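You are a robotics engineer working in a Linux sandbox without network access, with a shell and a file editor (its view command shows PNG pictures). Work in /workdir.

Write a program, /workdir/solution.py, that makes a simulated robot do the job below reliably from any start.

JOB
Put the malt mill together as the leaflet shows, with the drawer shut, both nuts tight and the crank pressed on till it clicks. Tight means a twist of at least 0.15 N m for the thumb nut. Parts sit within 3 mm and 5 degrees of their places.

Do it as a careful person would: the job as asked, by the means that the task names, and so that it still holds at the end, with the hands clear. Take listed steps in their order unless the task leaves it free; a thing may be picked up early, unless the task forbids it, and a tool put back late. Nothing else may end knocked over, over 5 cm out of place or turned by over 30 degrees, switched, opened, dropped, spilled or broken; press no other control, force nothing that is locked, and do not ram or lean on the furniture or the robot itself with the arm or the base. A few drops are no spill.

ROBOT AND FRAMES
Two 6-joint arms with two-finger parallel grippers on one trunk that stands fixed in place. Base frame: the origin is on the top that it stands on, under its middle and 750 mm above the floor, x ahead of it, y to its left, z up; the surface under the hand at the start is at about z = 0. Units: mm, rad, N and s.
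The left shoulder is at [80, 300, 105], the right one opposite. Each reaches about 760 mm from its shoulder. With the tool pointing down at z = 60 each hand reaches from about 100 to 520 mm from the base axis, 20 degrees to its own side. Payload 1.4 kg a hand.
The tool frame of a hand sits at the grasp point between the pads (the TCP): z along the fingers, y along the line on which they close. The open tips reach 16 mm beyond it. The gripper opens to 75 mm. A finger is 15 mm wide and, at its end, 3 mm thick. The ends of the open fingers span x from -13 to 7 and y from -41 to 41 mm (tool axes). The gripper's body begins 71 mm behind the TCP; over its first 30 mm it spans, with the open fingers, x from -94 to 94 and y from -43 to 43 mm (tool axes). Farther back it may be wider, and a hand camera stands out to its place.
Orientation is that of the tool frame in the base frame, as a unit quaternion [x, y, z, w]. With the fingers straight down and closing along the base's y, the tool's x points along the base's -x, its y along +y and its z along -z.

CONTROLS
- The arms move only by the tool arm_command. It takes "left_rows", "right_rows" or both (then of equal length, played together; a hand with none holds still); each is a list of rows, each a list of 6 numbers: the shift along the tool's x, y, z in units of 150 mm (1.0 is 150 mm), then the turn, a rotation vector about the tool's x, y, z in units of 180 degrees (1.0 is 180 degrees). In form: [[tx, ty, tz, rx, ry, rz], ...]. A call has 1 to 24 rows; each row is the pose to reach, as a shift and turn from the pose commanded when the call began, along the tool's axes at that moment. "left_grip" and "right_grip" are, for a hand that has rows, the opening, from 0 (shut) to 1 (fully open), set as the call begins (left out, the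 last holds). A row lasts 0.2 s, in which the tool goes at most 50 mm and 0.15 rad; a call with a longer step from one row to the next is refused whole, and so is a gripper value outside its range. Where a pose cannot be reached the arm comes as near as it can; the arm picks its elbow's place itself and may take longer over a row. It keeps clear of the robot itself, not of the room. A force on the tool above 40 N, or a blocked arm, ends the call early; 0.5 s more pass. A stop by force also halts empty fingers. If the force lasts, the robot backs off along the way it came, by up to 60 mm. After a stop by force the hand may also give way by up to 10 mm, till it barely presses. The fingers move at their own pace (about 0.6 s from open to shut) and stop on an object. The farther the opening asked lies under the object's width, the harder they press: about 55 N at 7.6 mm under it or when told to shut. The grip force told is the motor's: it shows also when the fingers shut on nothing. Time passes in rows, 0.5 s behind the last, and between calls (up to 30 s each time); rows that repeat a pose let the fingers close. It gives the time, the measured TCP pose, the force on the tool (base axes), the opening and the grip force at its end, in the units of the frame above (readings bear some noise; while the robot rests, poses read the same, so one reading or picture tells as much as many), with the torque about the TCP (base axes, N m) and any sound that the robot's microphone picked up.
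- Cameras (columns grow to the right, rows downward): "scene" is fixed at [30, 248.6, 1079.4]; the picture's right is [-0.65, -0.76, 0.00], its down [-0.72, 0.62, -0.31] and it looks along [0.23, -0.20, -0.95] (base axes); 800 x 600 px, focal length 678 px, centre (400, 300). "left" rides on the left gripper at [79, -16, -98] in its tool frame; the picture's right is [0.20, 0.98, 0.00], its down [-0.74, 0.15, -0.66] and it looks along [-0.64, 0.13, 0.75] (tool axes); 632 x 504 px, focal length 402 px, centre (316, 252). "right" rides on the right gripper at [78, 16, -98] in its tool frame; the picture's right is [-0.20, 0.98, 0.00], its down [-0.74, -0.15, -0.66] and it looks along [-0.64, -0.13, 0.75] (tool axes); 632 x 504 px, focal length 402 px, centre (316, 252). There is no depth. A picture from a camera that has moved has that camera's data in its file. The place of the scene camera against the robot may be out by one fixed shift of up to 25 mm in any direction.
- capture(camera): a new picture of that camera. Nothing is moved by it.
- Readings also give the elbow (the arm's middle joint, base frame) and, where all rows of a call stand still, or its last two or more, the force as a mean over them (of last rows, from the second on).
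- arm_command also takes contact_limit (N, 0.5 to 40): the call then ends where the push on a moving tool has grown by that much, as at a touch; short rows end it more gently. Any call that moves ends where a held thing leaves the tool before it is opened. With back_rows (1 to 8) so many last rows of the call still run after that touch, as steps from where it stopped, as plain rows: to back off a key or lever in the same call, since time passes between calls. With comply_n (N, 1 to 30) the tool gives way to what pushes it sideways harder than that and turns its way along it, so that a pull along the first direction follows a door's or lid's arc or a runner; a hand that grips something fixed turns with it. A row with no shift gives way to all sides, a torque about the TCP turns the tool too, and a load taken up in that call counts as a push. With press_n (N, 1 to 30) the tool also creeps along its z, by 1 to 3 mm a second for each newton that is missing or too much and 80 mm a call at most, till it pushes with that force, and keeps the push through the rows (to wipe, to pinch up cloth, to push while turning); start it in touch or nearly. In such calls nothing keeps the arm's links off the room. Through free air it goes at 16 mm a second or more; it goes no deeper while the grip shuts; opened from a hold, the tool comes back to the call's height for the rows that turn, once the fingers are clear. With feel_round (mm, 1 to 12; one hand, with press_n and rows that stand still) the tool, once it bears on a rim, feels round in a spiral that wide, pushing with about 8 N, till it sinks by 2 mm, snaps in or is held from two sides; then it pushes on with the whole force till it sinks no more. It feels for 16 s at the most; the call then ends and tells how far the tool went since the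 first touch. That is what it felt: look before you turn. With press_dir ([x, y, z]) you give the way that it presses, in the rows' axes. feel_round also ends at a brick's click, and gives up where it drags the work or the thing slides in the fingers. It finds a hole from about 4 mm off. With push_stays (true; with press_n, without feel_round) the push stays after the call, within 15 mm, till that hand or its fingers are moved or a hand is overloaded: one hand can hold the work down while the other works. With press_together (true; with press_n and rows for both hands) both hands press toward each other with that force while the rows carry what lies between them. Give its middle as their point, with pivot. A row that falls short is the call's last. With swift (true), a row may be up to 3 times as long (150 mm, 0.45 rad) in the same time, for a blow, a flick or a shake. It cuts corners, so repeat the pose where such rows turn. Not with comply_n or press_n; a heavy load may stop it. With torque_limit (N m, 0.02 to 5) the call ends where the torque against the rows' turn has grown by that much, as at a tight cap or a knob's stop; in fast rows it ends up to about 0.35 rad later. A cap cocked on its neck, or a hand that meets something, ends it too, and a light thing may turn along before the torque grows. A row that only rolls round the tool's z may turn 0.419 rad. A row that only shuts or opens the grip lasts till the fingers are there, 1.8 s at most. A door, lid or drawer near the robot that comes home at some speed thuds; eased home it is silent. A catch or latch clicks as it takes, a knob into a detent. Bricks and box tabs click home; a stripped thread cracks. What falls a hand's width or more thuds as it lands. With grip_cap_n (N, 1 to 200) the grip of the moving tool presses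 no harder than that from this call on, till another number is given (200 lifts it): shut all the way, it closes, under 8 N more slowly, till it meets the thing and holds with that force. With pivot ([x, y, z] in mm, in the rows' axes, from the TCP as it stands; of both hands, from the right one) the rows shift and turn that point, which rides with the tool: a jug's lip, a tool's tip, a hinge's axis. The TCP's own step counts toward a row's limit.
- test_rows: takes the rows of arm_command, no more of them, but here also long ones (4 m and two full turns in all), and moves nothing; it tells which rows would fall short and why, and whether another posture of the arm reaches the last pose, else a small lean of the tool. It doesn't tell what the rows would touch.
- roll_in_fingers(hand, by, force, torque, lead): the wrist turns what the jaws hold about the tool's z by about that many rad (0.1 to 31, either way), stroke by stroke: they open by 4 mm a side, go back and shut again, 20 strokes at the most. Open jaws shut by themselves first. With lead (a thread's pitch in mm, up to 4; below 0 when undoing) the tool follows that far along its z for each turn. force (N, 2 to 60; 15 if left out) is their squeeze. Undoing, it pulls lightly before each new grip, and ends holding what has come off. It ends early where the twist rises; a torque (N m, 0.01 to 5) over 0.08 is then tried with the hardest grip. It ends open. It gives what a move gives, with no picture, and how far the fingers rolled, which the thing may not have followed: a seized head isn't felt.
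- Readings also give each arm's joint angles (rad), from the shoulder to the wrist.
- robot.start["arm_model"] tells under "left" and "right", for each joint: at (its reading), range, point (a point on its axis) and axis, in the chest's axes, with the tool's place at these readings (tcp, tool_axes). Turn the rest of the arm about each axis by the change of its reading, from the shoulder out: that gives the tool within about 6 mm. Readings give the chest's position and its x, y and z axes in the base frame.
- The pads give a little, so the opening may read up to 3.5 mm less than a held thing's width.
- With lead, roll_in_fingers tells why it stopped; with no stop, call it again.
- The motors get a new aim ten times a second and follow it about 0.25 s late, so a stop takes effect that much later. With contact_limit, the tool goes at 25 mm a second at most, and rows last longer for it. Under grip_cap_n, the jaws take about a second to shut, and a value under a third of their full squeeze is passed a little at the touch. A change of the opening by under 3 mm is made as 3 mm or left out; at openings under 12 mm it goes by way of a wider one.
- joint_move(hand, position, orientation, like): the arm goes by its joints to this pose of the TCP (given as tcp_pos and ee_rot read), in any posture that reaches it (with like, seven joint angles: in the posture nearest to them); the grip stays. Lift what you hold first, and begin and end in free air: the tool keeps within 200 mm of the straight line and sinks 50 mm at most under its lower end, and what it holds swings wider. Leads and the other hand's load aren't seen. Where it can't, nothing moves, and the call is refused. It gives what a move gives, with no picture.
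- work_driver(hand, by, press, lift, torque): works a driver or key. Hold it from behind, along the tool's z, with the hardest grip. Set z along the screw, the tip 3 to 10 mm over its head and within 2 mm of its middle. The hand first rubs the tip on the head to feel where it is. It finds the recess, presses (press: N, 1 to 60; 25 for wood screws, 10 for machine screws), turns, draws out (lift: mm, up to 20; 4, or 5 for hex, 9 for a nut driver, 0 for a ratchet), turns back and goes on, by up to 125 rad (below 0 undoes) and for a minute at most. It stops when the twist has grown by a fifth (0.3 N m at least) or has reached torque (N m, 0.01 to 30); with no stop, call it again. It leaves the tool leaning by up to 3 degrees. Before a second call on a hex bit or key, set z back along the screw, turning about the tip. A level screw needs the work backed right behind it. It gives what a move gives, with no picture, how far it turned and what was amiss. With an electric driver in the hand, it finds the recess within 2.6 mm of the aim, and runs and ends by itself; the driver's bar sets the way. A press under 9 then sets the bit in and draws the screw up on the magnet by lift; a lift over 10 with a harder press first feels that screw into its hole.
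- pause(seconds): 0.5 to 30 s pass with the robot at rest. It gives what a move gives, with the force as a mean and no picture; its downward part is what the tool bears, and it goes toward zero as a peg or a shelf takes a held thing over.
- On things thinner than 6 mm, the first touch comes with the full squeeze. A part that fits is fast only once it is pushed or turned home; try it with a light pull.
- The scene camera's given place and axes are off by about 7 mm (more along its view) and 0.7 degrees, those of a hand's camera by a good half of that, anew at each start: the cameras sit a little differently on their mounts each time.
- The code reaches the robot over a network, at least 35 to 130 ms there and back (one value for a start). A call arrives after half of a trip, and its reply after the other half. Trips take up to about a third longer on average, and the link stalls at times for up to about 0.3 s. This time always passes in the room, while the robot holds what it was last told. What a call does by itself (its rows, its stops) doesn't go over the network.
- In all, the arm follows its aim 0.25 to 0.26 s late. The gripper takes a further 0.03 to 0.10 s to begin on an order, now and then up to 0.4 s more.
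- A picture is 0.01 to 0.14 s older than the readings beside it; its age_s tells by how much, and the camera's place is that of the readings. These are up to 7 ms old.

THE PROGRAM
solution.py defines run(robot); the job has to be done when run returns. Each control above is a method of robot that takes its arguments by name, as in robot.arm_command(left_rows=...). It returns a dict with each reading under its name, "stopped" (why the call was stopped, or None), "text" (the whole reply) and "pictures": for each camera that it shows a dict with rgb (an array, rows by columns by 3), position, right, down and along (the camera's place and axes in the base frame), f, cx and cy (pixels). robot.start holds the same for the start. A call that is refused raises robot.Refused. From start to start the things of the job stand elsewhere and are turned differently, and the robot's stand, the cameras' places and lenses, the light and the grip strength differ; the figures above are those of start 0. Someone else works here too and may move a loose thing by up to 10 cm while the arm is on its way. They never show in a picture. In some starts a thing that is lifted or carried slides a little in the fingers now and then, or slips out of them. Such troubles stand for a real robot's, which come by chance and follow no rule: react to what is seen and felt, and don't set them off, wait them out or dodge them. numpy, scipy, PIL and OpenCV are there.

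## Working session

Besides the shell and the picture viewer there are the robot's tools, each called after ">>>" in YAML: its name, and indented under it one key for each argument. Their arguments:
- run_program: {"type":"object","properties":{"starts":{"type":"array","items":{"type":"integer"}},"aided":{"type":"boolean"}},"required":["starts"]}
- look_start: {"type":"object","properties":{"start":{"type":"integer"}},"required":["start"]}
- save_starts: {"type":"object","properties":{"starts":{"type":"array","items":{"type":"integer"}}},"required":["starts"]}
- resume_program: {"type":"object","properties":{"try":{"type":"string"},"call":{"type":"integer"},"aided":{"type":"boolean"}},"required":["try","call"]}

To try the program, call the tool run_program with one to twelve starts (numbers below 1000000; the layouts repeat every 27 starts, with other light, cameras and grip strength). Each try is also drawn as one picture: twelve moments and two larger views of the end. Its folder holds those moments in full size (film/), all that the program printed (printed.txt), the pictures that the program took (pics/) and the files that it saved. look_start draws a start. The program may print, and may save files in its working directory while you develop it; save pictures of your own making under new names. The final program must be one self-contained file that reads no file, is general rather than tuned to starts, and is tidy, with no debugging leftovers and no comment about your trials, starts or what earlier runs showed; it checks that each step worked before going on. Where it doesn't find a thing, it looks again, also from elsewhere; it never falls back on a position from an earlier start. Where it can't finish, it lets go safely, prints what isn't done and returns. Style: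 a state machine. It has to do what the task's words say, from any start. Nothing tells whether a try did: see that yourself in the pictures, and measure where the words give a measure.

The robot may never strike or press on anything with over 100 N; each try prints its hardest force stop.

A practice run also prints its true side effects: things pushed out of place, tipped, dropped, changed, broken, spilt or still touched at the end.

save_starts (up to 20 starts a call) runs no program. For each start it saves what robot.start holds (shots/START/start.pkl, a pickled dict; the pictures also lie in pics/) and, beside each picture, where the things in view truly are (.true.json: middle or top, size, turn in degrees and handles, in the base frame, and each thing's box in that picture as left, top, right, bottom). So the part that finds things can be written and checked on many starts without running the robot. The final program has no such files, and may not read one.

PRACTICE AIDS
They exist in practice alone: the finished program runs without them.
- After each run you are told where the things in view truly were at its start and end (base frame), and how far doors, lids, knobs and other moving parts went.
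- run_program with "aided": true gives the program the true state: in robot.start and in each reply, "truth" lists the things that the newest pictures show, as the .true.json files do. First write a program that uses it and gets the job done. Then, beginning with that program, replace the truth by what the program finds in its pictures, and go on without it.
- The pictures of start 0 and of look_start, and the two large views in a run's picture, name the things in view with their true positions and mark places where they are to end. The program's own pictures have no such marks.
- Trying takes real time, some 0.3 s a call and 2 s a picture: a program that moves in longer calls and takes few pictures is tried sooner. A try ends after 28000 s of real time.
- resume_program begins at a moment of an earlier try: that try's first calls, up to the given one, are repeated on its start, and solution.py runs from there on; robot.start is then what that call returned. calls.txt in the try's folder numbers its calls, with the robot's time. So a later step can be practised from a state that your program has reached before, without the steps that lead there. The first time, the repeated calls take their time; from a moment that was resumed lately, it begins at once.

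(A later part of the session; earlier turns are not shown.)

```bash
cd /workdir; cat src/50_motion.py
```

```text
# --------------------------------------------------------------------------------------- motion

FAR = 40          # clearances beyond this are not worked out
FREE = 10         # the clearance kept in free air
JOINT_SPARE = 0.03


class Hand:
    """One arm with its gripper and camera."""

    def __init__(self, world, name):
        self.world, self.name, self.side = world, name, SIDES[name]
        self.model = ArmModel(world.belief, self.side, np.zeros(6))
        self.take_readings(world.robot.start)
        self.told_mount = inv(self.told_pose) @ told_camera(world.robot.start["pictures"][name])
        self.camera = Thing(world.belief, name + " camera", None, self.model, self.told_mount, spread((2.7, 2.7, 5), 0.3 * DEG))
        self.lens = Lens(world.robot.start["pictures"][name])
        self.load, self.lag, self.spring = None, np.zeros(3), np.zeros(6)

    @property
    def pose(self):
        return self.model.pose

    @property
    def other(self):
        return next(hand for hand in self.world.hands if hand is not self)

    def take_readings(self, reply):
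        self.told_pose = links(self.side, np.delete(reply[self.name + "_joint angles"], 2))[-1]
        self.told_pose[:3, 3] = reply[self.name + "_tcp_pos"]
        self.model.set_joints(joints_for(self.side, self.told_pose))
        self.opening = reply[self.name + "_gripper_width"]
        self.force = np.array(reply.get(self.name + "_mean force", reply[self.name + "_contact_force"]))
        self.torque = np.array(reply[self.name + "_ft_torque"])

    # ---- what is in the way

    def balls(self, q, opening=None):
        """Centres and radii of balls that cover the arm; those far from the fingertips have some to spare."""
        chain = self.model.links(q)
        hand = hand_balls(self.side, round(self.opening if opening is None else opening))
        arm = np.stack([apply(chain[link], np.array(point)) for link, point, _ in ARM_BALLS], -2)
        radii = np.r_[hand[:, 3] + np.clip(-0.06 * hand[:, 2], 0, 5), [radius + 5 for _, _, radius in ARM_BALLS]]
        return np.concatenate([apply(chain[-1], hand[:, :3]), arm], -2), radii

    def clearance(self, q, opening=None, ignore=(), extra=()):
        """The least gap between the arm, at each of the postures q, and anything else."""
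        centres, radii = self.balls(q, opening)
        solids = self.world.obstacles(ignore=[*ignore, self.load]) + list(extra)
        room = least_gap(centres, radii, solids)
        outer, upper = slice(0, -len(ARM_BALLS)), slice(-len(ARM_BALLS), 5 - len(ARM_BALLS))
        big = radii > 8
        room = np.minimum(room, least_gap(centres[:, outer], radii[outer], [(FIXTURES, np.eye(4))]))
        room = np.minimum(room, ball_gap(centres[:, outer][:, big[outer]], radii[outer][big[outer]], centres[:, upper], radii[upper]))
        if self.other not in ignore:
            theirs, their_radii = self.other.balls(self.other.model.q[None])
            mine, those = big | (np.arange(len(radii)) % 7 == 0), (their_radii > 8) | (np.arange(len(their_radii)) % 7 == 0)
            room = np.minimum(room, ball_gap(centres[:, mine], radii[mine], theirs[:, those], their_radii[those]) - 10)
        return room

    def load_clearance(self, q, ignore=()):
        if not self.load:
            return np.full(len(q), FAR)
        points = apply(self.model.tool(q) @ self.load.local, self.load.shape.skin)
        solids = self.world.obstacles(ignore=[*ignore, self.load]) + [(FIXTURES, np.eye(4))]
        theirs, their_radii = self.other.balls(self.other.model.q[None])
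        room = ball_gap(points[:, ::9], 0, theirs[:, their_radii > 8], their_radii[their_radii > 8])
        return np.minimum(room, least_gap(points, np.zeros(points.shape[1]), solids))

    def room(self, q):
        return np.minimum(self.clearance(q), self.load_clearance(q))

    def raised(self, q, height):
        """A posture near q that has the TCP about that much higher."""
        nudges = np.eye(6)[:3] * 0.01
        slope = (links(self.side, q + nudges)[-1] - links(self.side, q)[-1])[:, :3, 3]
        return q + np.linalg.solve(slope @ slope.T + 0.1 * np.eye(3), slope @ Z * height) @ nudges

    def route(self, goal):
        """Postures that lead to `goal` through free air: a straight way if there is one, else two random trees."""
        start = self.model.q
        ends = np.array([start, goal])
        end_room = np.minimum(self.room(ends) - 2.5, FREE)

        def free(a, b):
            steps = np.linspace(a, b, int(np.abs(b - a) @ (45, 45, 35, 25, 20, 12)) + 2)
            need = np.minimum(FREE, (end_room + 40 * norm(steps[:, None] - ends)).min(1))
            return all((self.room(steps[k::3]) >= need[k::3]).all() for k in range(min(3, len(steps))))

        if free(start, goal):
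            return [goal]
        trees = [[(start, None)], [(goal, None)]]
        for k in range(500):
            tree, other = trees[k % 2], trees[1 - k % 2]
            if k < 12 or k % 8 < 2:
                near = tree[-1]
                aim = self.raised(near[0], 30)
            else:
                aim = start + (goal - start) * RANDOM.uniform() + (0, -0.25, -0.1, -0.1, 0, 0) + RANDOM.normal(size=6) * (0.15 + k / 500)
                near = min(tree, key=lambda node: norm(node[0] - aim))
                aim = near[0] + (aim - near[0]) * min(1, RANDOM.uniform(0.1, 0.8) / norm(aim - near[0]))
            aim = np.clip(aim, JOINT_LOW + JOINT_SPARE, JOINT_HIGH - JOINT_SPARE)
            if not free(near[0], aim):
                continue
            tree.append((aim, near))
            meet = min(other, key=lambda node: norm(node[0] - aim))
            if free(aim, meet[0]):
                halves = [[], []]
                for half, node in zip(halves, (tree[-1], meet) if k % 2 == 0 else (meet, tree[-1])):
                    while node:
                        half.append(node[0])
                        node = node[1]
                rest, way = halves[0][::-1] + halves[1], []
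                while len(rest) > 1:
                    rest = rest[next((j for j in range(len(rest) - 1, 1, -1) if free(rest[0], rest[j])), 1):]
                    way.append(rest[0])
                return way
        raise Setback(f"the {self.name} arm finds no free way")

    # ---- moving

    def play(self, postures, springs=None, opening=None, **options):
        """Sends the postures as rows, each aimed beyond by its spring.  Returns whether they ran to their end.

        Rows count from the last aim, so the lag that the arm has now is made up for.
        """
        springs = np.broadcast_to(self.spring if springs is None else springs, np.shape(postures))
        for k in range(0, len(postures), 24):
            q, spring = postures[k:k + 24], springs[k:k + 24]
            rows = log(inv(links(self.side, self.model.q + self.spring)[-1]) @ links(self.side, q + spring)[-1])
            options[self.name + "_rows"] = (rows / np.repeat([150, PI], 3)).tolist()
            if opening is not None:
                options[self.name + "_grip"] = float(np.clip(opening / FULL_OPENING, 0, 1))
            reply = self.world.hear(self.world.robot.arm_command(**options))
            self.lag += links(self.side, q[-1])[-1][:3, 3] - self.told_pose[:3, 3]
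            self.spring = spring[-1] * (not reply["stopped"])
            if reply["stopped"]:
                return False
        return True

    def follow(self, postures, pace=1.0, **options):
        """Moves through the postures, easing in and out; at pace 1 the tool goes 35 mm a row."""
        dense = np.vstack([np.linspace(a, b, int(norm(b - a) * 100) + 2) for a, b in itertools.pairwise([self.model.q, *postures])])
        tools = links(self.side, dense)[-1]
        far, turn = gap(tools[:-1], tools[1:])
        gone = np.r_[0, np.cumsum(np.maximum(far / 35, turn / 0.11) / pace)]
        rows = int(gone[-1] * 1.15 + 1.7)
        shares = np.arange(1, rows + 1) / rows
        marks = gone[-1] * (shares - 0.14 * np.sin(2 * PI * shares) / (2 * PI))
        return self.play(np.stack([np.interp(marks, gone, column) for column in dense.T], -1), **options)

    def exert(self, tools, force, torque=np.zeros(3), ahead=0):
        """Moves through the true poses `tools` while its push changes to this force, `ahead` mm beyond the TCP, and this torque."""
        q, now = self.model.solve(tools), self.model.q
        if joint_room(q).min() < -0.03:
            raise Setback(f"the {self.name} arm cannot reach along its line")
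        self.spring = sprung(self.side, now, -self.force, self.told_pose[:3, 3], -self.torque)
        springs = sprung(self.side, q, force, apply(links(self.side, q)[-1], ahead * Z), torque)
        extra = int(np.abs(springs[0] - self.spring).max() / 0.04)
        q, springs = np.vstack([np.tile(now, (extra, 1)), q]), np.vstack([np.linspace(self.spring, springs[0], extra + 1)[1:], springs])
        return self.play(q, springs)

    def relax(self):
        """Stops pushing."""
        for _ in range(2):
            self.exert(self.pose[None], np.zeros(3))

    def travel(self, goal, **options):
        """Goes through free air to the posture `goal`."""
        done = self.follow(self.route(goal), 0.75 if self.load else 1.0, **options)
        if done and np.abs(self.model.q - goal).max() > 3 * DEG:
            done = self.follow([goal], 0.5)
        if not done or np.abs(self.model.q - goal).max() > 5 * DEG:
            raise Setback(f"the {self.name} arm was held up on its way")

    def line(self, target, speed=15, **options):
        """Takes the tool straight to the true pose `target`, at `speed` mm a row."""
        far, turn = gap(self.pose, target)
        postures = self.model.solve(between(self.pose, target, np.linspace(0, 1, int(far / 5 + turn / 0.03) + 2)[1:]))
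        if joint_room(postures).min() < -0.01:
            raise Setback(f"the {self.name} arm cannot reach along its line")
        return self.follow(postures, speed / 35, **options)

    def settle(self, target, within=0.4, tries=4):
        """Corrects for the joints' lag till the tool rests at `target`."""
        for _ in range(tries):
            far, turn = gap(self.pose, target)
            if far + 40 * turn < within or not self.line(target):
                break

    def grip(self, opening, force=200):
        self.play(np.tile(self.model.q, (2, 1)), opening=opening, grip_cap_n=force)

    # ---- looking

    def snap(self):
        picture = self.world.robot.capture(camera=self.name)["pictures"][self.name]
        q = joints_for(self.side, told_camera(picture) @ inv(self.told_mount))
        self.model.set_joints(q)
        return View(self, picture["rgb"], q, self.opening)

    def viewpoints(self, targets, distances, flattest, count):
        """Up to `count` free postures from which the camera looks at one of the targets."""
        n = 25 * count
        down = np.arccos(RANDOM.uniform(np.cos(flattest), 1, n))
        sight = apply(about(Z, RANDOM.uniform(0, 2 * PI, n)) @ about(Y, down), -Z)
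        across = unit(np.cross(sight, RANDOM.normal(size=(n, 3))))
        eye = RANDOM.choice(targets, n) - sight * RANDOM.uniform(*distances, (n, 1))
        cameras = from_axes(across, np.cross(sight, across), sight, eye) @ about(X, RANDOM.uniform(-20, -8, n) * DEG)
        q = self.model.solve(cameras @ inv(self.camera.local))
        q = q[joint_room(q) > 0.08][:count]
        return q[self.room(q) > FREE + 8] if len(q) else q

    def shows(self, q, points, solids):
        """For each posture and point, whether the camera would see the point."""
        cameras = self.model.tool(q) @ self.camera.local
        free = self.lens.free_of([(gripper(round(self.opening)), inv(self.camera.local))])
        shown = self.lens.read(free, self.lens.pixels(apply(inv(cameras), points)))
        for row, eye in zip(shown, cameras[:, :3, 3]):
            for shape, T in solids:
                near = np.nonzero(row & (norm(np.cross(unit(points - eye), apply(T, shape.middle) - eye)) < shape.radius))[0]
                if len(near):
                    row[near] = ~shape.hides(apply(inv(T), eye), apply(inv(T), points[near]))
        return shown


def least_gap(centres, radii, solids):
    """For each row of balls, the least gap to the table and to the solids, given as (shape, pose)."""
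    room = np.minimum((centres[..., 2] - radii).min(-1), FAR)
    low, high = centres.min(1) - radii.max(), centres.max(1) + radii.max()
    for shape, T in solids:
        corners = apply(T, shape.corners)
        rows = np.nonzero(((low < corners.max(0) + FAR) & (high > corners.min(0) - FAR)).all(1))[0]
        local = apply(inv(T), centres[rows])
        beyond = np.maximum(shape.low - local, local - shape.high).max(-1) - radii
        row, ball = np.nonzero(beyond < room[rows, None])
        if len(row):
            np.minimum.at(room, rows[row], shape.heights(local[row, ball]).min(1) - radii[ball])
    return room


def ball_gap(centres, radii, others, other_radii):
    square = (centres ** 2).sum(-1)[..., None] + (others ** 2).sum(-1)[:, None] - 2 * centres @ np.swapaxes(others, 1, 2)
    return (np.sqrt(np.maximum(square, 0)) - np.reshape(radii, (-1, 1)) - other_radii).min((1, 2))
```

```bash
cd /workdir; cat src/60_world.py
```

```text
# ---------------------------------------------------------------------------------------- world

UNEXPLORED = Shape([box((100, 700), (-650, 650), (0, 70), PAPER), box((160, 700), (-220, 220), (0, 160), PAPER),
                    box((250, 700), (-420, 420), (0, 160), PAPER),
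                    hull([(x, y, z) for x, z in ((440, 0), (570, 275), (800, 275), (800, 0)) for y in (-420, 420)], PAPER)], step=100)
TABLE_SPOTS = np.array([(x, y, 20) for x in range(140, 541, 40) for y in range(-600, 601, 40)], float)
TABLE_LOW, TABLE_HIGH = (100, -600), (560, 600)
FLATNESS = np.diag([0, 0, 1 / 0.3, 1 / (0.05 * DEG), 1 / (0.05 * DEG), 0]) ** 2
GOOD_FIT, SURE_FIT = 0.3, 0.45
TRACE = None
SURPRISE = 40     # a match farther than this from the belief (chi squared) is taken for a false one
NUDGED = spread(4, 5 * DEG)
MODEL_DOUBT = spread(0.25, 0.15 * DEG)


class World:
    """The robot and all it knows of the things on the table."""

    def __init__(self, robot):
        self.robot, self.belief = robot, Belief()
        self.hands = [Hand(self, name) for name in SIDES]
        self.things = []
        self.frame, self.leaflet = self.add("frame", FRAME), self.add("leaflet", LEAFLET)
        self.drawer, self.lid, self.hopper = self.add("drawer", DRAWER), self.add("lid", LID), self.add("hopper", HOPPER)
        self.boards = [self.add("roller board", ROLLER_BOARD), self.add("hopper board", HOPPER_BOARD)]
        self.rollers = [self.add("drive roller", DRIVE_ROLLER), self.add("short roller", SHORT_ROLLER)]
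        self.crank = self.add("crank", CRANK)
        self.caps = [self.add(f"cap {k}", CAP) for k in (1, 2)]
        self.nuts = [self.add(f"nut {k}", NUT) for k in (1, 2)]
        self.standing = [self.frame, *self.boards]
        self.explored = False

    def add(self, name, shape):
        self.things.append(Thing(self.belief, name, shape))
        return self.things[-1]

    def hear(self, reply):
        for hand in self.hands:
            hand.take_readings(reply)
        return reply

    def solids(self, but=None):
        return [(thing.shape, thing.pose) for thing in self.things if thing.known and thing is not but]

    def obstacles(self, ignore=()):
        known = [(thing.shape, thing.pose) for thing in self.things if thing.known and thing not in ignore]
        return known if self.explored else known + [(UNEXPLORED, np.eye(4))]

    def match(self, views, shape, guess, J, solids, shift=0):
        """Fits a shape near the guess, whose doubt is that of J @ the belief's errors."""
        cov = shape.moves @ (self.belief.cov(J) + MODEL_DOUBT + shift) @ shape.moves
        to_middle = adjoint(pose(-apply(guess, shape.middle)) @ guess)
        loose = to_middle @ cov @ to_middle.T
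        slack = np.sqrt(np.diag(loose) @ np.repeat([1, shape.radius ** 2 / 3], 3))
        starts = [guess] if slack < 2.5 else search(shape, guess[None], loose, views, 0.4 * slack, keep=1 + int(slack > 10))
        fit = max((Fit(shape, start, guess, cov, views, solids, MODEL_DOUBT) for start in starts), key=lambda fit: fit.quality)
        fit.slack, fit.off = slack, log(inv(guess) @ fit.pose)
        if fit.amount:
            off = log(inv(guess) @ fit.pose)
            if off @ np.linalg.solve(cov + np.linalg.inv(fit.information + np.linalg.inv(spread(100, 1))), off) > SURPRISE:
                fit.quality = 0
        return fit

    def take_in(self, fit, guess, J):
        self.belief.learn(J, fit.information, fit.pull + fit.information @ log(inv(guess) @ fit.pose))

    def measure(self, view, thing, least=GOOD_FIT, shift=None):
        """Matches the thing to the view, where it is believed to be or else within `shift` (a covariance) of that.

        A good match goes into the belief.
        """
        view.hand.model.set_joints(view.q)
        view.place()
        J = thing.seen_from(view.hand.camera)[1]
        solids = self.solids(but=thing) + view.intruders
        fit = self.match([view], thing.shape, thing.pose, J, solids)
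        if shift is not None and fit.quality < SURE_FIT:
            wider = self.match([view], thing.shape, thing.pose, J, solids, shift)
            if wider.quality > max(fit.quality + 0.08, least) and wider.amount > 12:
                thing.doubt(shift)
                fit = wider
        fit.good = fit.quality > least and fit.amount > 12
        if fit.good:
            self.take_in(fit, thing.pose, J)
            view.place()
        if TRACE: TRACE(view, thing, fit)
        return fit

    def look(self, hand, *things, shift=None):
        """Takes a picture and measures the things in it; returns those that were made out."""
        view = hand.snap()
        view.intruders = [(gripper(round(hand.other.opening)), hand.other.pose)]
        self.last_view = view
        return [thing for thing in things if self.measure(view, thing, shift=shift).good]

    def candidates(self, thing, views, low, high, loose=None):
        """The best fits of a thing that lies loose between the table's points `low` and `high`."""
        shape, step, solids = thing.shape, 3 + 0.16 * thing.shape.radius, self.solids(but=thing)
        places = np.array(list(itertools.product(*(np.arange(a, b + step, step) for a, b in zip(low, high)), [0 if thing in self.standing else 7])))
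        for view in views:
            view.overlook([(other, T) for other, T in solids if other.materials[0] != BOARD])
        seeds = []
        for up in shape.ups:
            rests = shape.resting(up, 1.3 * step)
            hearts = places + apply(rests[0], shape.pieces[0].mean(0))
            hints = sum(view.colour_scores(shape.materials[0], hearts, step / 2) for view in views)
            chosen = np.argsort(-hints)[:min(2000, 20000 // len(rests) // len(shape.ups))]
            seeds.append((pose(places[chosen, None]) @ rests).reshape(-1, 4, 4))
        if loose is None:
            lift, tip = (2, 0.01) if thing in self.standing else (8, min(0.2, 14 / shape.radius))
            loose = spread((step, step, lift), (tip, tip, step / shape.radius))

        def best_fits(starts):
            fits = [rough_fit(shape, T, views, solids) for T in starts if not sunk(shape, T, solids)]
            return sorted(fits, key=lambda fit: -fit.merit)

        fits = best_fits(search(shape, np.concatenate(seeds), loose, views, 0.55 * step, keep=5))
        if fits and shape.spin is None:
            middle = apply(fits[0].pose, shape.middle)
            turned = pose(middle) @ QUARTER_TURNS[1:] @ pose(-middle) @ fits[0].pose
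            fits += best_fits([search(shape, T[None], loose / 4, views, 0.2 * step)[0] for T in turned])
        return sorted(fits, key=lambda fit: -fit.merit)

    def adopt(self, thing, fit):
        """Takes the fit as the thing's pose, which is then only as sure as the camera that saw it best."""
        view = fit.views[0]
        view.hand.model.set_joints(view.q)
        thing.put(inv(view.camera) @ fit.pose, spread(1.5, 1.5 / thing.shape.radius), view.hand.camera)
        before = self.belief.P
        for _ in range(3 if thing in self.standing else 0):
            self.belief.P = before.copy()
            flat = levelled(pose((0, 0, -thing.pose[2, 3])) @ thing.pose)
            self.belief.learn(thing.jacobian(), FLATNESS, FLATNESS @ log(inv(thing.pose) @ flat))
        thing.attach(None)

    def find(self, thing, views, low=TABLE_LOW, high=TABLE_HIGH):
        thing.put(None, 0)
        fits = self.candidates(thing, views, low, high); thing.merits = [round(f.merit, 2) for f in fits[:3]]
        if fits and fits[0].merit > (0.25 if thing.shape.radius < 100 else 0.12):
            self.adopt(thing, fits[0])
        return thing.known

    def find_rollers(self, views):
        """The short roller's model fits both; the drive roller is the one on which the long shaft fits best."""
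        drive, short = self.rollers
        drive.put(None, 0)
        drive.shape = SHORT_ROLLER
        found = self.find(short, views) and self.find(drive, views)
        drive.shape = DRIVE_ROLLER
        if not found:
            for roller in self.rollers:
                roller.put(None, 0)
            return
        others = [(shape, T) for shape, T in self.solids() if shape.spin is not X]
        plain = [rough_fit(SHORT_ROLLER, roller.pose, views, others) for roller in self.rollers]
        long = [(rough_fit(DRIVE_ROLLER, plain[k].pose @ turn, views, others), k) for k in (0, 1) for turn in HALF_TURN]
        fit, k = max(long, key=lambda option: option[0].quality / max(plain[option[1]].quality, 0.1))
        self.adopt(drive, fit)
        self.adopt(short, plain[1 - k])

    def share_seen(self, view, thing):
        return view.unhidden(apply(thing.pose, thing.shape.spots[::8]), view.blockers([])).mean()

    def calibrate(self, views, things, rounds):
        """Measures the things in all views, the clearest matches first; each round is (least share in sight, least quality)."""
        done = []
        for share, least in rounds:
            for view, thing in itertools.product(views, things):
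                if thing.known and (view, thing) not in done and self.share_seen(view, thing) > share:
                    if self.measure(view, thing, least).good:
                        done.append((view, thing))
        for view in views:
            view.place()
        return done

    def first_sight(self, views):
        """Finds the frame while the arms are still far from calibrated, in whichever single view shows it best."""
        middle = TABLE_SPOTS[np.abs(TABLE_SPOTS[:, 1]) < 250] + 80 * Z
        best = sorted(views, key=lambda view: -np.maximum(view.colour_scores(GREEN, middle, 6), 0).sum())[:4]
        fits = [fit for view in best for fit in self.candidates(self.frame, [view], (200, -260), (500, 260), spread(20, (0.06, 0.06, 0.15)))]
        fit = max(fits, key=lambda fit: fit.merit * min(fit.amount, 200), default=None)
        if fit and fit.quality > 0.35:
            self.adopt(self.frame, fit)
        return self.frame.known

    def face_frame(self, views):
        """The frame looks much the same from behind; this settles which side is its front."""
        front, back = (rough_fit(FRAME, T, views, self.solids(but=self.frame)) for T in self.frame.pose @ HALF_TURN)
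        if back.quality > front.quality:
            self.frame.relabel(HALF_TURN[1])
        return abs(back.quality - front.quality)

    def learn_mount(self, views):
        """The open fingers, the same in all of a camera's pictures, show how it sits."""
        hand = views[0].hand
        J = -adjoint(hand.camera.local) @ np.eye(len(self.belief.P))[hand.camera.at]
        fit = self.match([View(hand, view.rgb, hand.model.q, None) for view in views], OPEN_FINGERS, hand.pose, J, [])
        if fit.quality > GOOD_FIT / 2:
            self.take_in(fit, hand.pose, J)
        return fit

    def rise(self, hand):
        """Lifts the fingertips straight up from where they start, leaning the tool only as far as the reach asks."""
        start = hand.pose
        lean = unit(np.cross(start[:3, 3] - LINK_ENDS[0] * (1, hand.side, 1), Z))
        postures = []
        for height in np.linspace(start[2, 3], 230, 8)[1:]:
            tools = pose(np.r_[start[:2, 3], height], np.multiply.outer(np.arange(0, 60) * DEG, lean)) @ pose(-start[:3, 3]) @ start
            q = hand.model.solve(tools)
            postures.append(q[np.argmax(joint_room(q) > 0.08)])
        hand.follow(postures, 0.6)

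    def tour(self, hand, spots, count, earlier=(), distances=(250, 480)):
        """Takes `count` pictures that, with the earlier ones, show the spots several times, from near and from above."""
        def worth_of(cameras):
            sight = spots - cameras[..., None, :3, 3]
            return np.clip(-400 * sight[..., 2] / norm(sight) ** 2, 0, 1) ** 2

        wanted, stops = np.ones(len(spots)), []
        for view in earlier:
            wanted *= 1 - 0.7 * worth_of(view.camera) * view.unhidden(spots, view.blockers(self.solids()))
        q = hand.viewpoints(RANDOM.choice(spots, 200, p=wanted / wanted.sum()), distances, 50 * DEG, 500)
        worth = worth_of(hand.model.tool(q) @ hand.camera.local) * hand.shows(q, spots, self.solids())
        for _ in range(count if len(q) else 0):
            best = np.argmax(worth @ wanted)
            stops.append(q[best])
            wanted *= 1 - 0.7 * worth[best]
            worth *= np.minimum(norm(q - q[best]), 1)[:, None]
        views = []
        while stops:
            hand.travel(stops.pop(np.argmin(norm(np.array(stops) - hand.model.q))))
            views.append(hand.snap())
        return views

    def relocate(self, thing, spot):
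        """Searches for a loose thing round the spot, then farther and farther off."""
        thing.put(None, 0)
        views = []
        for reach, count in ((130, 3), (260, 4), (1200, 8)):
            spots = TABLE_SPOTS[norm(TABLE_SPOTS[:, :2] - spot[:2]) < reach]
            for hand in self.hands:
                own = spots[spots[:, 1] * hand.side > -130]
                if len(own) > 0.55 * len(spots):
                    self.park(hand.other)
                    views += self.tour(hand, own, count, views, (200 + thing.shape.radius, 330 + thing.shape.radius))
            self.calibrate(views[-count:], [other for other in self.standing if other is not thing], [(0.2, 0.35)])
            if self.find(thing, views, spots[:, :2].min(0) - 20, spots[:, :2].max(0) + 20):
                return
        raise Setback(f"the {thing.name} is not found")

    def observe(self, hand, things, spot, avoid, away_from=()):
        """Brings the free hand's camera to where it sees the spot best, across the given lines of sight, and measures the things.

        `avoid` are postures that the other arm is about to take.
        """
        q = hand.viewpoints([spot], (150, 300), 75 * DEG, 600)
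        theirs, radii = hand.other.balls(np.array(avoid))
        theirs, radii = theirs[:, radii > 8].reshape(1, -1, 3), np.tile(radii[radii > 8], len(avoid))
        mine, my_radii = hand.balls(q)
        q = q[ball_gap(mine[:, ::3], my_radii[::3], theirs, radii) > 35]
        if not len(q):
            return []
        solids = self.solids() + [(gripper(round(hand.other.opening)), hand.other.pose)]
        sight = spot - (hand.model.tool(q) @ hand.camera.local)[:, :3, 3]
        worth = np.min([norm(np.cross(unit(sight), line)) for line in away_from] + [np.ones(len(q))], 0) / norm(sight)
        for thing in things:
            points = apply(thing.pose, thing.shape.spots + 1.5 * thing.shape.spot_faces)
            worth *= np.sqrt(hand.shows(q, points[np.argsort(norm(points - spot))[:120:3]], solids).mean(1))
        worth *= np.exp(-0.1 * norm(q - hand.model.q))
        hand.travel(q[worth.argmax()])
        return self.look(hand, *things, shift=NUDGED)

    def park(self, hand):
        hand.travel(np.array([-0.25, -0.45, 1.45, 1.25, PI / 2, 0]))


def sunk(shape, T, solids):
    """Whether a shape at T would be deep in the table or in one of the solids."""
    points = apply(T, shape.spots[::4] - shape.spot_faces[::4])
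    inside = np.any([other.heights(apply(inv(at), points)).min(1) < 0 for other, at in solids], 0)
    return np.mean(inside | (points[:, 2] < -4)) > 0.35


def rough_fit(shape, T, views, solids):
    return Fit(shape, T, T, spread(3, 3 / shape.radius), views, solids, spread(1.2, 0.3 * DEG))
```

```bash
cd /workdir; cat src/70_grasps.py src/80_skills.py; cat src/dev_hooks.py src/dev_a.py src/dev_b.py
```

```text
# --------------------------------------------------------------------------------------- grasps

def back(distance):
    """A step backward along the tool's fingers."""
    return pose(np.multiply.outer(distance, -Z))


class Pinch:
    """One way to take a shape: at any of the points, closing along any of the axes on `width` mm.

    The fingers open by `spare` mm a side to come and by 2 mm a side to go.
    """

    def __init__(self, shape, points, axes, width, force, cost=0.0, spare=8, depths=(3, 8)):
        self.shape, self.points, self.axes, self.depths = shape, points, axes, depths
        self.width, self.force, self.cost = width, force, cost
        self.wide, self.loose, self.shut = width + 2 * spare, max(width + 4, 12), width - 2

    def tools(self):
        """The tool's poses in the shape's axes at which only the pads touch it."""
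        tools = []
        for point, axis, sign in itertools.product(self.points, self.axes, (1, -1)):
            first = unit(np.cross(axis, Y if abs(axis[2]) > 0.9 else Z))
            turned = from_axes(np.cross(sign * axis, first), sign * axis, first, point) @ about(Y, np.arange(0, 360, 7.5) * DEG)
            tools += [turned @ back(depth) for depth in self.depths]
        tools = np.concatenate(tools)
        for opening, distance, need in ((self.width + 1.5, 0, 0.2), (self.loose, 12, 1), (self.wide, 0, 2), (self.wide, 25, 2)):
            for side in SIDES.values():
                balls = hand_balls(side, round(opening))
                centres = apply(tools @ back(distance), balls[:, :3])
                tools = tools[least_gap(centres + 1000 * Z, balls[:, 3], [(self.shape, pose(1000 * Z))]) > need]
        return tools


class Poke:
    """One way to push a shape: with the tips of the shut fingers on the point, along `way`."""
    wide = loose = shut = 0
    STAND_OFF = 6

    def __init__(self, shape, point, way):
        fingers = SIGHTS[SIGHTS @ way > 0.2]
        first = unit(np.cross(fingers, (1, 2, 3)))
        tools = (from_axes(first, np.cross(fingers, first), fingers, point)[:, None] @ about(Z, np.arange(12) * PI / 6)).reshape(-1, 4, 4)
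        tips = apply(tools, hand_balls(1, 0)[:12, :3]) - point - 16 * tools[:, None, :3, 2]
        first_tip = tips[np.arange(len(tips)), (tips @ way).argmax(1)]
        tools = pose(-0.5 * first_tip - (0.5 * first_tip @ way + self.STAND_OFF)[:, None] * way) @ tools @ back(16)
        balls = hand_balls(1, 0)
        room = least_gap(apply(tools, balls[:, :3]) + 1000 * Z, balls[:, 3], [(shape, pose(1000 * Z))])
        self.tools = tools[room > self.STAND_OFF - 0.5]
        self.cost = 2 * (1 - self.tools[:, :3, 2] @ way)


POKES = {DRAWER: [Poke(DRAWER, np.array([0, -81.3, 27.1]), Y)], CRANK: [Poke(CRANK, 20 * X, -X)]}
PINCHES = {
    FRAME: [Pinch(FRAME, [(x, y, 68) for x in range(-24, 25, 6) for y in (-45.5, 45.5)], [Y], 30, 200, spare=6, depths=[7])],
    DRAWER: [Pinch(DRAWER, [(x, -54.2, 44) for x in (-15, 0, 15)], [Y], 7.9, 200, depths=[3]),
             Pinch(DRAWER, [(x, y, 41) for x in (-67.7, 67.7) for y in (-35, -20)], [X], 4.8, 200, 0.3, depths=[3])],
    **{shape: [Pinch(shape, [(x, 0, 0)], apply(about(X, np.arange(-2, 3) * PI / 12), Y), 31.8, 200, abs(x) / 30, spare=6, depths=(7, 11))
               for x in (-14, 0, 14)]
       for shape in (SHORT_ROLLER, DRIVE_ROLLER)},
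    CAP: [Pinch(CAP, [(0, y, 6) for y in (-12, 12)], [X], 22, 200, depths=(8, 11, 13)),
          Pinch(CAP, [(0, y, 6) for y in (-30, 30)], [X], 22, 200, 0.5, depths=(8, 11, 13)),
          Pinch(CAP, [(0, y, 6) for y in (-34, 34)], [Z], 12.1, 200, 1.0, spare=6, depths=(6, 10)),
          Pinch(CAP, [(0, 0, -11)], [Y], 43, 200, 1.0, spare=6, depths=(9, 12))],
    NUT: [Pinch(NUT, [(0, 0, 2.4)], apply(about(Z, np.arange(12) * PI / 12), X), 21, 200, depths=(8, 11))],
    CRANK: [Pinch(CRANK, [(16.3, 0, -24)], [X], 6.6, 200, spare=5, depths=(7, 10)),
            Pinch(CRANK, [(16.3, 0, -40)], [X], 6.6, 200, 0.5, spare=5, depths=(7, 10)),
            Pinch(CRANK, [(42, 0, -73.2)], [Z], 22, 200, 1.5)],
    HOPPER: [Pinch(HOPPER, [(x, y, 134) for x in (-58.3, 58.3) for y in (-15, 0, 15)], [X], 3.3, 200, depths=[7]),
             Pinch(HOPPER, [(x, y, 134) for x in (-15, 0, 15) for y in (-58.3, 58.3)], [Y], 3.3, 200, depths=[7])],
    LID: [Pinch(LID, [(0, 0, 28.5)], apply(about(Z, np.arange(12) * PI / 12), X), 22.8, 200, depths=(5, 9))],
}


class Seat:
    """Where a thing is to go: any of the `poses` on `base` (None for the table), at their costs.

    It comes in straight from the shift `way`, and may be let go short of home by any of `shorts` mm.
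    """

    def __init__(self, base, poses, way, shorts=(0,), costs=0):
        self.base, self.poses, self.shorts = base, np.reshape(poses, (-1, 4, 4)), np.array(shorts, float)
        self.length, self.out, self.costs = norm(np.array(way, float)), unit(np.array(way, float)), costs

    def along(self, homes, distances):
        """The thing's poses on the table when it is that far from home."""
        poses = pose(np.multiply.outer(distances, self.out)) @ homes
        return self.base.pose @ poses if self.base else poses


Move = collections.namedtuple("Move", "cost hand pinch grasp home short")
NO_MOVE = Move(np.inf, *[None] * 5)
APPROACH, LIFT, RETREAT = 50, 35, 25


def strain(hand, tools):
    """A cost for each row of tool poses, from their lean and the joints' room, and the postures."""
    q = hand.model.solve(tools)
    room = joint_room(q).min(-1)
    lean = np.arccos(np.clip(-tools[..., 0, 2, 2], -1, 1))
    reach = np.maximum(norm(tools[..., 0, :2, 3] - LINK_ENDS[0, :2] * (1, hand.side)) - 350, 0)
    return np.where(room > JOINT_SPARE, 0.6 * lean ** 2 + reach / 300 + 0.06 / np.maximum(room, JOINT_SPARE), np.inf), q


def crowding(hand, q, opening, ignore, need=1.2):
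    """A cost for each row of postures, from how near the hand comes to other things."""
    room = hand.clearance(q.reshape(-1, 6), opening, [*ignore, hand.other]).reshape(q.shape[:-1]).min(-1)
    return np.where(room > need, 2 / np.clip(room, need, 8), np.inf)


def pick_costs(hand, thing, start, pinch):
    tools = start @ pinch.tools
    costs, q = strain(hand, np.stack([tools, tools @ back(15), tools @ back(APPROACH), pose(LIFT * Z) @ tools], 1))
    for postures, opening in ((q[:, :3], pinch.wide), (q[:, :1], pinch.shut)):
        rows = np.isfinite(costs)
        if rows.any():
            costs[rows] += crowding(hand, postures[rows], opening, [thing]) / 2
    return costs + pinch.cost


def best_placing(hand, thing, pinch, grasps, costs, seat, bound=np.inf):
    """The cheapest Move, under `bound`, that ends at the seat with one of the grasps, which cost `costs` to begin with."""
    homes, shorts = (a.ravel() for a in np.meshgrid(np.arange(len(seat.poses)), seat.shorts))
    distances = shorts[:, None] + np.outer(seat.length - shorts, [0, 0.25, 0.6, 1])
    tools = seat.along(seat.poses[homes, None], distances) @ grasps[:, None, None]
    more, q = strain(hand, np.concatenate([tools, tools[:, :, :1] @ back(RETREAT)], 2))
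    total = costs[:, None] + more + np.broadcast_to(seat.costs, len(seat.poses))[homes] + 4 * (shorts - shorts.min()) / seat.length
    order = np.argsort(total, axis=None)[:min(np.isfinite(total).sum(), 2400)]
    best = NO_MOVE
    for k in range(0, len(order), 80):
        g, t = np.unravel_index(order[k:k + 80], total.shape)
        if total[g[0], t[0]] + 0.5 > min(best.cost, bound):
            break
        sums = total[g, t] + (crowding(hand, q[g, t], pinch.loose, [thing], 0.8) + crowding(hand, q[g, t, :1], pinch.shut, [thing], 0.8)) / 2
        i = sums.argmin()
        if sums[i] < best.cost:
            best = Move(sums[i], hand, pinch, grasps[g[i]], seat.poses[homes[t[i]]], shorts[t[i]])
    return best


def plan(hands, thing, start, seat, ways=PINCHES):
    """The cheapest way to take the thing from `start` to the seat in one grasp; its cost is inf if there is none."""
    best = NO_MOVE
    for pinch, hand in itertools.product(ways[thing.shape], hands):
        costs = pick_costs(hand, thing, start, pinch)
        rows = costs < best.cost
        if rows.any():
            best = min(best, best_placing(hand, thing, pinch, pinch.tools[rows], costs[rows], seat, best.cost), key=lambda move: move.cost)
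    return best


# --------------------------------------------------------------------------------------- skills

class Worker(World):
    """The world, and the skills that change it."""

    def survey(self):
        for hand in self.hands:
            self.rise(hand)
        for hand in self.hands:
            self.park(hand)
        self.views = views = []
        for hand in self.hands:
            own = self.tour(hand, TABLE_SPOTS[TABLE_SPOTS[:, 1] * hand.side > -130], 11)
            self.park(hand)
            self.learn_mount(own[::2])
            views += own
        for view in views:
            view.place()
            view.overlook([])
        if not self.first_sight(views):
            raise Setback("the frame is not found")
        self.calibrate(views, [self.frame], ((0.6, 0.45), (0.45, 0.4), (0.3, 0.4), (0.25, 0.35)))
        self.face_frame(views)
        self.find(self.leaflet, views, (520, -250), (720, 250))
        large = [self.drawer, self.lid, self.hopper]
        for thing in large:
            self.find(thing, views)
        for board, side in zip(self.boards, (-1, 1)):
            self.find(board, views, (200, 275 * side - 175), (450, 275 * side + 175))
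        self.calibrate(views, large + self.boards, ((0.3, 0.35), (0.15, 0.3)))
        self.find_rollers(views)
        for thing in (self.crank, *self.caps, *self.nuts):
            self.find(thing, views)
        self.explored = True

    def pick(self, move, thing):
        hand, pinch = move.hand, move.pinch
        hand.travel(hand.model.solve(thing.pose @ move.grasp @ back(APPROACH)), opening=pinch.wide)
        for distance in (15, 0):
            if not self.look(hand, thing, shift=NUDGED):
                raise Setback(f"the {thing.name} is not where it was")
            hand.line(thing.pose @ move.grasp @ back(distance), 10)
        hand.settle(thing.pose @ move.grasp, 0.8, 2)
        hand.grip(0, pinch.force)
        print('   gripped', thing.name, hand.opening, pinch.width)
        if not pinch.width - 4.5 < hand.opening < pinch.width + 2:
            hand.grip(pinch.wide)
            hand.line(hand.pose @ back(APPROACH))
            raise Setback(f"the fingers missed the {thing.name}")
        to_thing = adjoint(inv(inv(hand.pose) @ thing.pose))
        thing.attach(hand.model, to_thing @ spread((0.4, 1.5, 0.4), np.array([2.5, 1.5, 2.5]) * DEG) @ to_thing.T)
        hand.load, hand.pinch = thing, pinch

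    def lift(self, hand):
        top = pose(LIFT * Z) @ hand.pose
        hand.line(top, 8)
        hand.settle(top, 4, 2)
        return self.look(hand, hand.load, shift=NUDGED)

    def guide(self, hand, goal, way, step=4.0, give=3.0):
        """Takes the load along `way` to the pose `goal` in short steps, making up for the lag after each.

        Returns how far short of it the load has come up against something.
        """
        goal = goal @ inv(hand.load.local)
        hand.lag[:] = 0
        for _ in range(60):
            left = (goal[:3, 3] - hand.pose[:3, 3]) @ way
            if TRACE: print('      left %.1f' % left, 'off', hand.pose[:3, 3] - goal[:3, 3] + left * way, '%.1f' % (gap(goal, hand.pose)[1] / DEG), 'lag', hand.lag, 'F', hand.force.round())
            if left < 0.4 or hand.lag @ way > give:
                break
            aim = pose(-way * max(left - step, 0)) @ goal
            if not hand.line(between(pose(way * min(left, step)) @ hand.pose, aim, 0.6)):
                break
        return (goal[:3, 3] - hand.pose[:3, 3]) @ way

    def hover(self, move, seat):
        """Brings the load to the outer end of the seat's way, and lines it up by what both cameras see."""
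        hand, thing = move.hand, move.hand.load

        def tool(distance):
            return seat.along(move.home, distance) @ inv(thing.local)

        hand.travel(hand.model.solve(tool(seat.length + 10)))
        self.look(hand, seat.base, thing, shift=NUDGED)
        hand.line(tool(seat.length), 5)
        spot = seat.along(move.home, seat.length)[:3, 3]
        sight = unit(spot - hand.camera.pose[:3, 3])
        self.observe(hand.other, [seat.base, thing], spot, hand.model.solve(tool(np.array([move.short, seat.length + 10]))), [sight])
        self.look(hand, seat.base, thing, shift=NUDGED)
        hand.settle(tool(seat.length), 1.2)

    def insert(self, move, seat, within=1.5):
        """Feeds the load into the seat; where it catches, it is drawn back a little and aimed anew."""
        hand, thing = move.hand, move.hand.load
        way, aside = -seat.base.pose[:3, :3] @ seat.out, np.zeros(3)
        for attempt in range(8):
            left = self.guide(hand, pose(aside) @ seat.along(move.home, move.short), way)
            if left < within:
                return
            for eye in (hand.other, hand):
                self.look(eye, seat.base, thing, shift=NUDGED)
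            if TRACE: print('    caught', log(inv(seat.along(move.home, move.short + left)) @ thing.pose) * np.repeat([1, 57.3], 3))
            hand.line(pose(-hand.lag - 3 * way) @ hand.pose)
            aside = np.cross(way, RANDOM.normal(size=3)) * 0.15 * attempt
            hand.settle(pose(aside) @ seat.along(move.home, move.short + left + 3) @ inv(thing.local), 1.2)
        raise Setback(f"the {thing.name} does not go in")

    def release(self, hand, onto, noise):
        thing = hand.load
        thing.attach(onto, noise)
        hand.load = None
        hand.line(pose(-hand.lag) @ hand.pose)
        hand.grip(hand.pinch.loose)
        hand.line(hand.pose @ back(RETREAT), 8)

    def push(self, move, thing, seat, most):
        """Pushes a thing that is part way in its seat home with the fingertips, with `most` N at the most."""
        hand, way = move.hand, -seat.base.pose[:3, :3] @ seat.out
        hand.travel(hand.model.solve(thing.pose @ move.grasp @ back(APPROACH)), opening=0)
        self.look(hand, seat.base, thing, shift=NUDGED)
        hand.line(thing.pose @ move.grasp @ back(10), 10)
        self.look(hand, seat.base, thing)
        hand.settle(thing.pose @ move.grasp, 1.5, 3)
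        goal = pose((Poke.STAND_OFF + 2) * way) @ seat.along(move.home, 0) @ move.grasp
        force, last = 0, np.inf
        for _ in range(60):
            left = (goal[:3, 3] - hand.pose[:3, 3]) @ way
            force = max(-hand.force @ way, 0) + 2 * (last - left < 1.5)
            if TRACE: print('      left %.1f' % left, 'off', hand.pose[:3, 3] - goal[:3, 3] + left * way, '%.1f' % (gap(goal, hand.pose)[1] / DEG), 'F', hand.force.round(), hand.torque * 10)
            if left < 0.3 or force > most:
                break
            step = min(left, 8 if left > 12 else 3)
            if not hand.exert(pose(np.outer(np.linspace(0, step, 4)[1:] - left, way)) @ goal, force * way, ahead=16):
                break
            last = left
        hand.relax()
        hand.line(pose(-8 * way) @ hand.pose @ back(15), 8)


# ======================================================================= development only
import os, pickle, sys, time, glob
np.set_printoptions(precision=1, suppress=True, linewidth=190)
class Spy:
    """Counts calls, keeps truth and a light log."""
    def __init__(s, robot):
        s.robot, s.start, s.Refused, s.calls, s.log, s.last, s.now = robot, robot.start, robot.Refused, 0, [], robot.start, []
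        s.note(robot.start)
    def note(s, r):
        if r.get('truth'): s.now = r['truth']
    def __getattr__(s, name):
        if name.startswith('__') or name in ('robot', 'now'): raise AttributeError(name)
        def call(**kw):
            r = getattr(s.robot, name)(**kw); s.calls += 1; s.note(r)
            if name not in ('test_rows', 'capture'):
                s.last = r
                extra = {a: b for a, b in r.items() if a not in s.start and not any(w in a for w in ('joints allow', 'mean force', 'stops so far', 'stopped in', 'truth'))}
                if r['stopped'] or extra: print('  !', s.calls, str(r['stopped'])[:150], str(extra)[:260])
            return r
        return call
def dev_names(w):
    return {**{id(t): ('thing', i) for i, t in enumerate(w.things)}, **{id(h.model): ('model', i) for i, h in enumerate(w.hands)}}
class DevPickler(pickle.Pickler):
    def persistent_id(s, o):
        if isinstance(o, Spy): return 'spy'
        if isinstance(o, type) and globals().get(o.__name__) is o and o.__module__ == World.__module__: return 'class:' + o.__name__
        if isinstance(o, Shape): return 'shape:' + next((k for k, v in globals().items() if v is o), '')
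        if isinstance(o, Pinch): return next('pinch:%d:%d' % (i, j) for i, l in enumerate(PINCHES.values()) for j, p in enumerate(l) if p is o)
        if isinstance(o, (View, Fit, Poke)): return 'none'
def dev_load(path, spy):
    class U(pickle.Unpickler):
        def persistent_load(s, k):
            a = k.split(':')
            if a[0] == 'pinch': return list(PINCHES.values())[int(a[1])][int(a[2])]
            return spy if k == 'spy' else None if k == 'none' else globals().get(a[1])
    calls, w = U(open(path, 'rb')).load(); spy.calls = calls
    w.views = []
    for h in w.hands: h.__dict__.setdefault('spring', np.zeros(6))
    if len(w.hands[0].model.errors) == 21:
        b = w.belief; old = b.P; ats = [i.at for i in b.items]; items = b.items; b.items, b.P = [], np.zeros((0, 0)); idx = []
        for i, at in zip(items, ats):
            arm = isinstance(i, ArmModel); b.add(i, np.eye(27 if arm else 6) * (.1 * DEG) ** 2); idx += list(range(i.at.start, i.at.start + at.stop - at.start))
            if arm: i.errors = np.r_[i.errors, np.zeros(6)]
        b.P[np.ix_(idx, idx)] = old
    return w
def checkpoint(w, label):
    r = w.hear(w.robot.pause(seconds=0.5))
    DevPickler(open('ck_%d_%.2f.pkl' % (w.robot.calls, r['t']), 'wb')).dump((w.robot.calls, w))
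    print('== CK', label, 'call', w.robot.calls, 't %.0f real %.0f' % (r['t'], time.time() - T0))
def dev_world(robot, kind):
    spy = Spy(robot)
    if robot.start['t'] < 1: return kind(spy), False
    found = []
    for f in glob.glob('/workdir/runs/*/ck_*.pkl'):
        if abs(float(f.split('_')[-1][:-4]) - robot.start['t']) < 0.06:
            w = dev_load(f, spy); found.append((sum(norm(h.told_pose[:3, 3] - robot.start[h.name + '_tcp_pos']) for h in w.hands), -os.path.getmtime(f), f))
    f = min(found)[2]; w = dev_load(f, spy); w.hear(robot.start); print('resumed', f, round(min(found)[0], 1)); return w, True
T0 = time.time()
def dev_draw(view, solids, name, scale=2):
    im = cv2.resize(np.ascontiguousarray(view.rgb[:, :, ::-1]), None, fx=scale, fy=scale, interpolation=cv2.INTER_CUBIC)
    for k, (sh, T) in enumerate(solids):
        I = sh.seen_edges(apply(inv(T), view.camera[:3, 3])); I = I[view.unhidden(apply(T, sh.edges[I]), view.blockers(solids[:k] + solids[k + 1:] + view.intruders))]
        for p in (view.lens.pixels(apply(inv(view.camera) @ T, sh.edges[I])) + .5) * scale: cv2.circle(im, (int(p[0]), int(p[1])), 1, (0, 0, 255), -1)
    cv2.imwrite(name, im)
def dev_trace(view, thing, fit):
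    w = view.hand.world
    if not w.explored: return
    if not fit.good or fit.quality < .4 or norm(fit.off[:3]) > 2.5 or norm(fit.off[3:]) > 1.5 * DEG: print('    see', w.robot.calls, view.hand.name[0], thing.name, 'q %.2f a %d slack %.1f' % (fit.quality, fit.amount, fit.slack), fit.off * np.repeat([1, 57.3], 3), '' if fit.good else 'BAD')
    dev_draw(view, w.solids(), 'v%03d.jpg' % w.robot.calls)
    pickle.dump(dict(rgb=view.rgb, camera=view.camera, tool=view.tool, f=view.lens.f, opening=view.opening, things={t.name: t.pose for t in w.things if t.known}), open('v%03d.pkl' % w.robot.calls, 'wb'))
TRACE = dev_trace
def tr(r, n): return [(t['centre'], t['yaw'], t['tilt']) for t in r.now if n in t['name']]
def run(robot):
    w, resumed = dev_world(robot, Worker); f = w.frame; t = w.drawer
    for h in w.hands: h.line(h.pose @ back(30)) if h.pose[2, 3] < 150 else 0
    seat = Seat(f, pose((0, -9.7, 8.3)), (0, -122, 0), [45, 55, 65, 75])
    m = plan(w.hands, t, t.pose, seat); print(t.name, m.cost, m.hand.name, m.grasp, m.short)
    w.park(m.hand.other)
    w.pick(m, t); w.lift(m.hand); print(m.hand.force)
    w.hover(m, seat); checkpoint(w, 'hover'); w.insert(m, seat)
    w.release(m.hand, f, spread(1, .01)); w.look(m.hand, f, t, shift=NUDGED); print(log(inv(m.home) @ t.local) * np.repeat([1, 57.3], 3))
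    checkpoint(w, t.name)
    seat = Seat(f, pose((0, -9.7, 7.4)), (0, -m.short, 0))
    m = plan(w.hands, t, t.pose, seat, POKES); print(m.cost, m.hand.name, m.grasp)
    w.park(m.hand.other); w.push(m, t, seat, 12)
    t.put(m.home, spread((1, 3, .5), .01), f); w.look(m.hand, f, t, shift=NUDGED); print(log(inv(m.home) @ t.local) * np.repeat([1, 57.3], 3))
    checkpoint(w, 'shut')
def tr(r, n): return [(t['centre'], t['yaw'], t['tilt']) for t in r.now if n in t['name']]
def run(robot):
    w, resumed = dev_world(robot, Worker); f = w.frame
    end = pose((200, 30, 0), (0, 0, 75 * DEG))
    m = plan(w.hands, f, f.pose, Seat(None, end, (0, 0, 1))); h = m.hand; print(m.cost, h.name, m.grasp)
    w.pick(m, f); checkpoint(w, 'frame held')
    T0 = f.pose; d = end[:3, 3] - T0[:3, 3]; d[2] = 0; a = log(inv(T0) @ end)[5]
    size = np.hypot(norm(d), 100 * a); F = 11 * d / size; M = 11 * 10 * a / size * Z; n = int(size / 4); print(F, M)
    S = np.arange(n + 1) / n; P = pose(np.outer(S, d)) @ T0 @ about(Z, S * a)
    def springs(P, q): return sprung(h.side, q, F, P[..., :3, 3] + 70 * Z, M)
    h.bear(springs(T0, h.model.q))
    def show(goal):
        fit = w.look(h, f, shift=spread((3, 3, 1), (.03, .03, .05))); print(log(inv(goal) @ f.pose) * np.repeat([1, 57.3], 3), h.force, h.torque * 10, round(h.opening, 1), tr(w.robot, 'frame'), len(fit))
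    show(T0)
    for k in range(1, n + 1, 6):
        q = h.model.solve(P[k:k + 6] @ inv(f.local)); h.play(q, springs(P[k:k + 6], q)); show(P[k:k + 6][-1])
    h.bear(np.zeros(6)); show(end)
    h.lag[:] = 0; w.release(h, None, spread(1, .01)); show(end)
    checkpoint(w, 'moved')
TRACE = None
```

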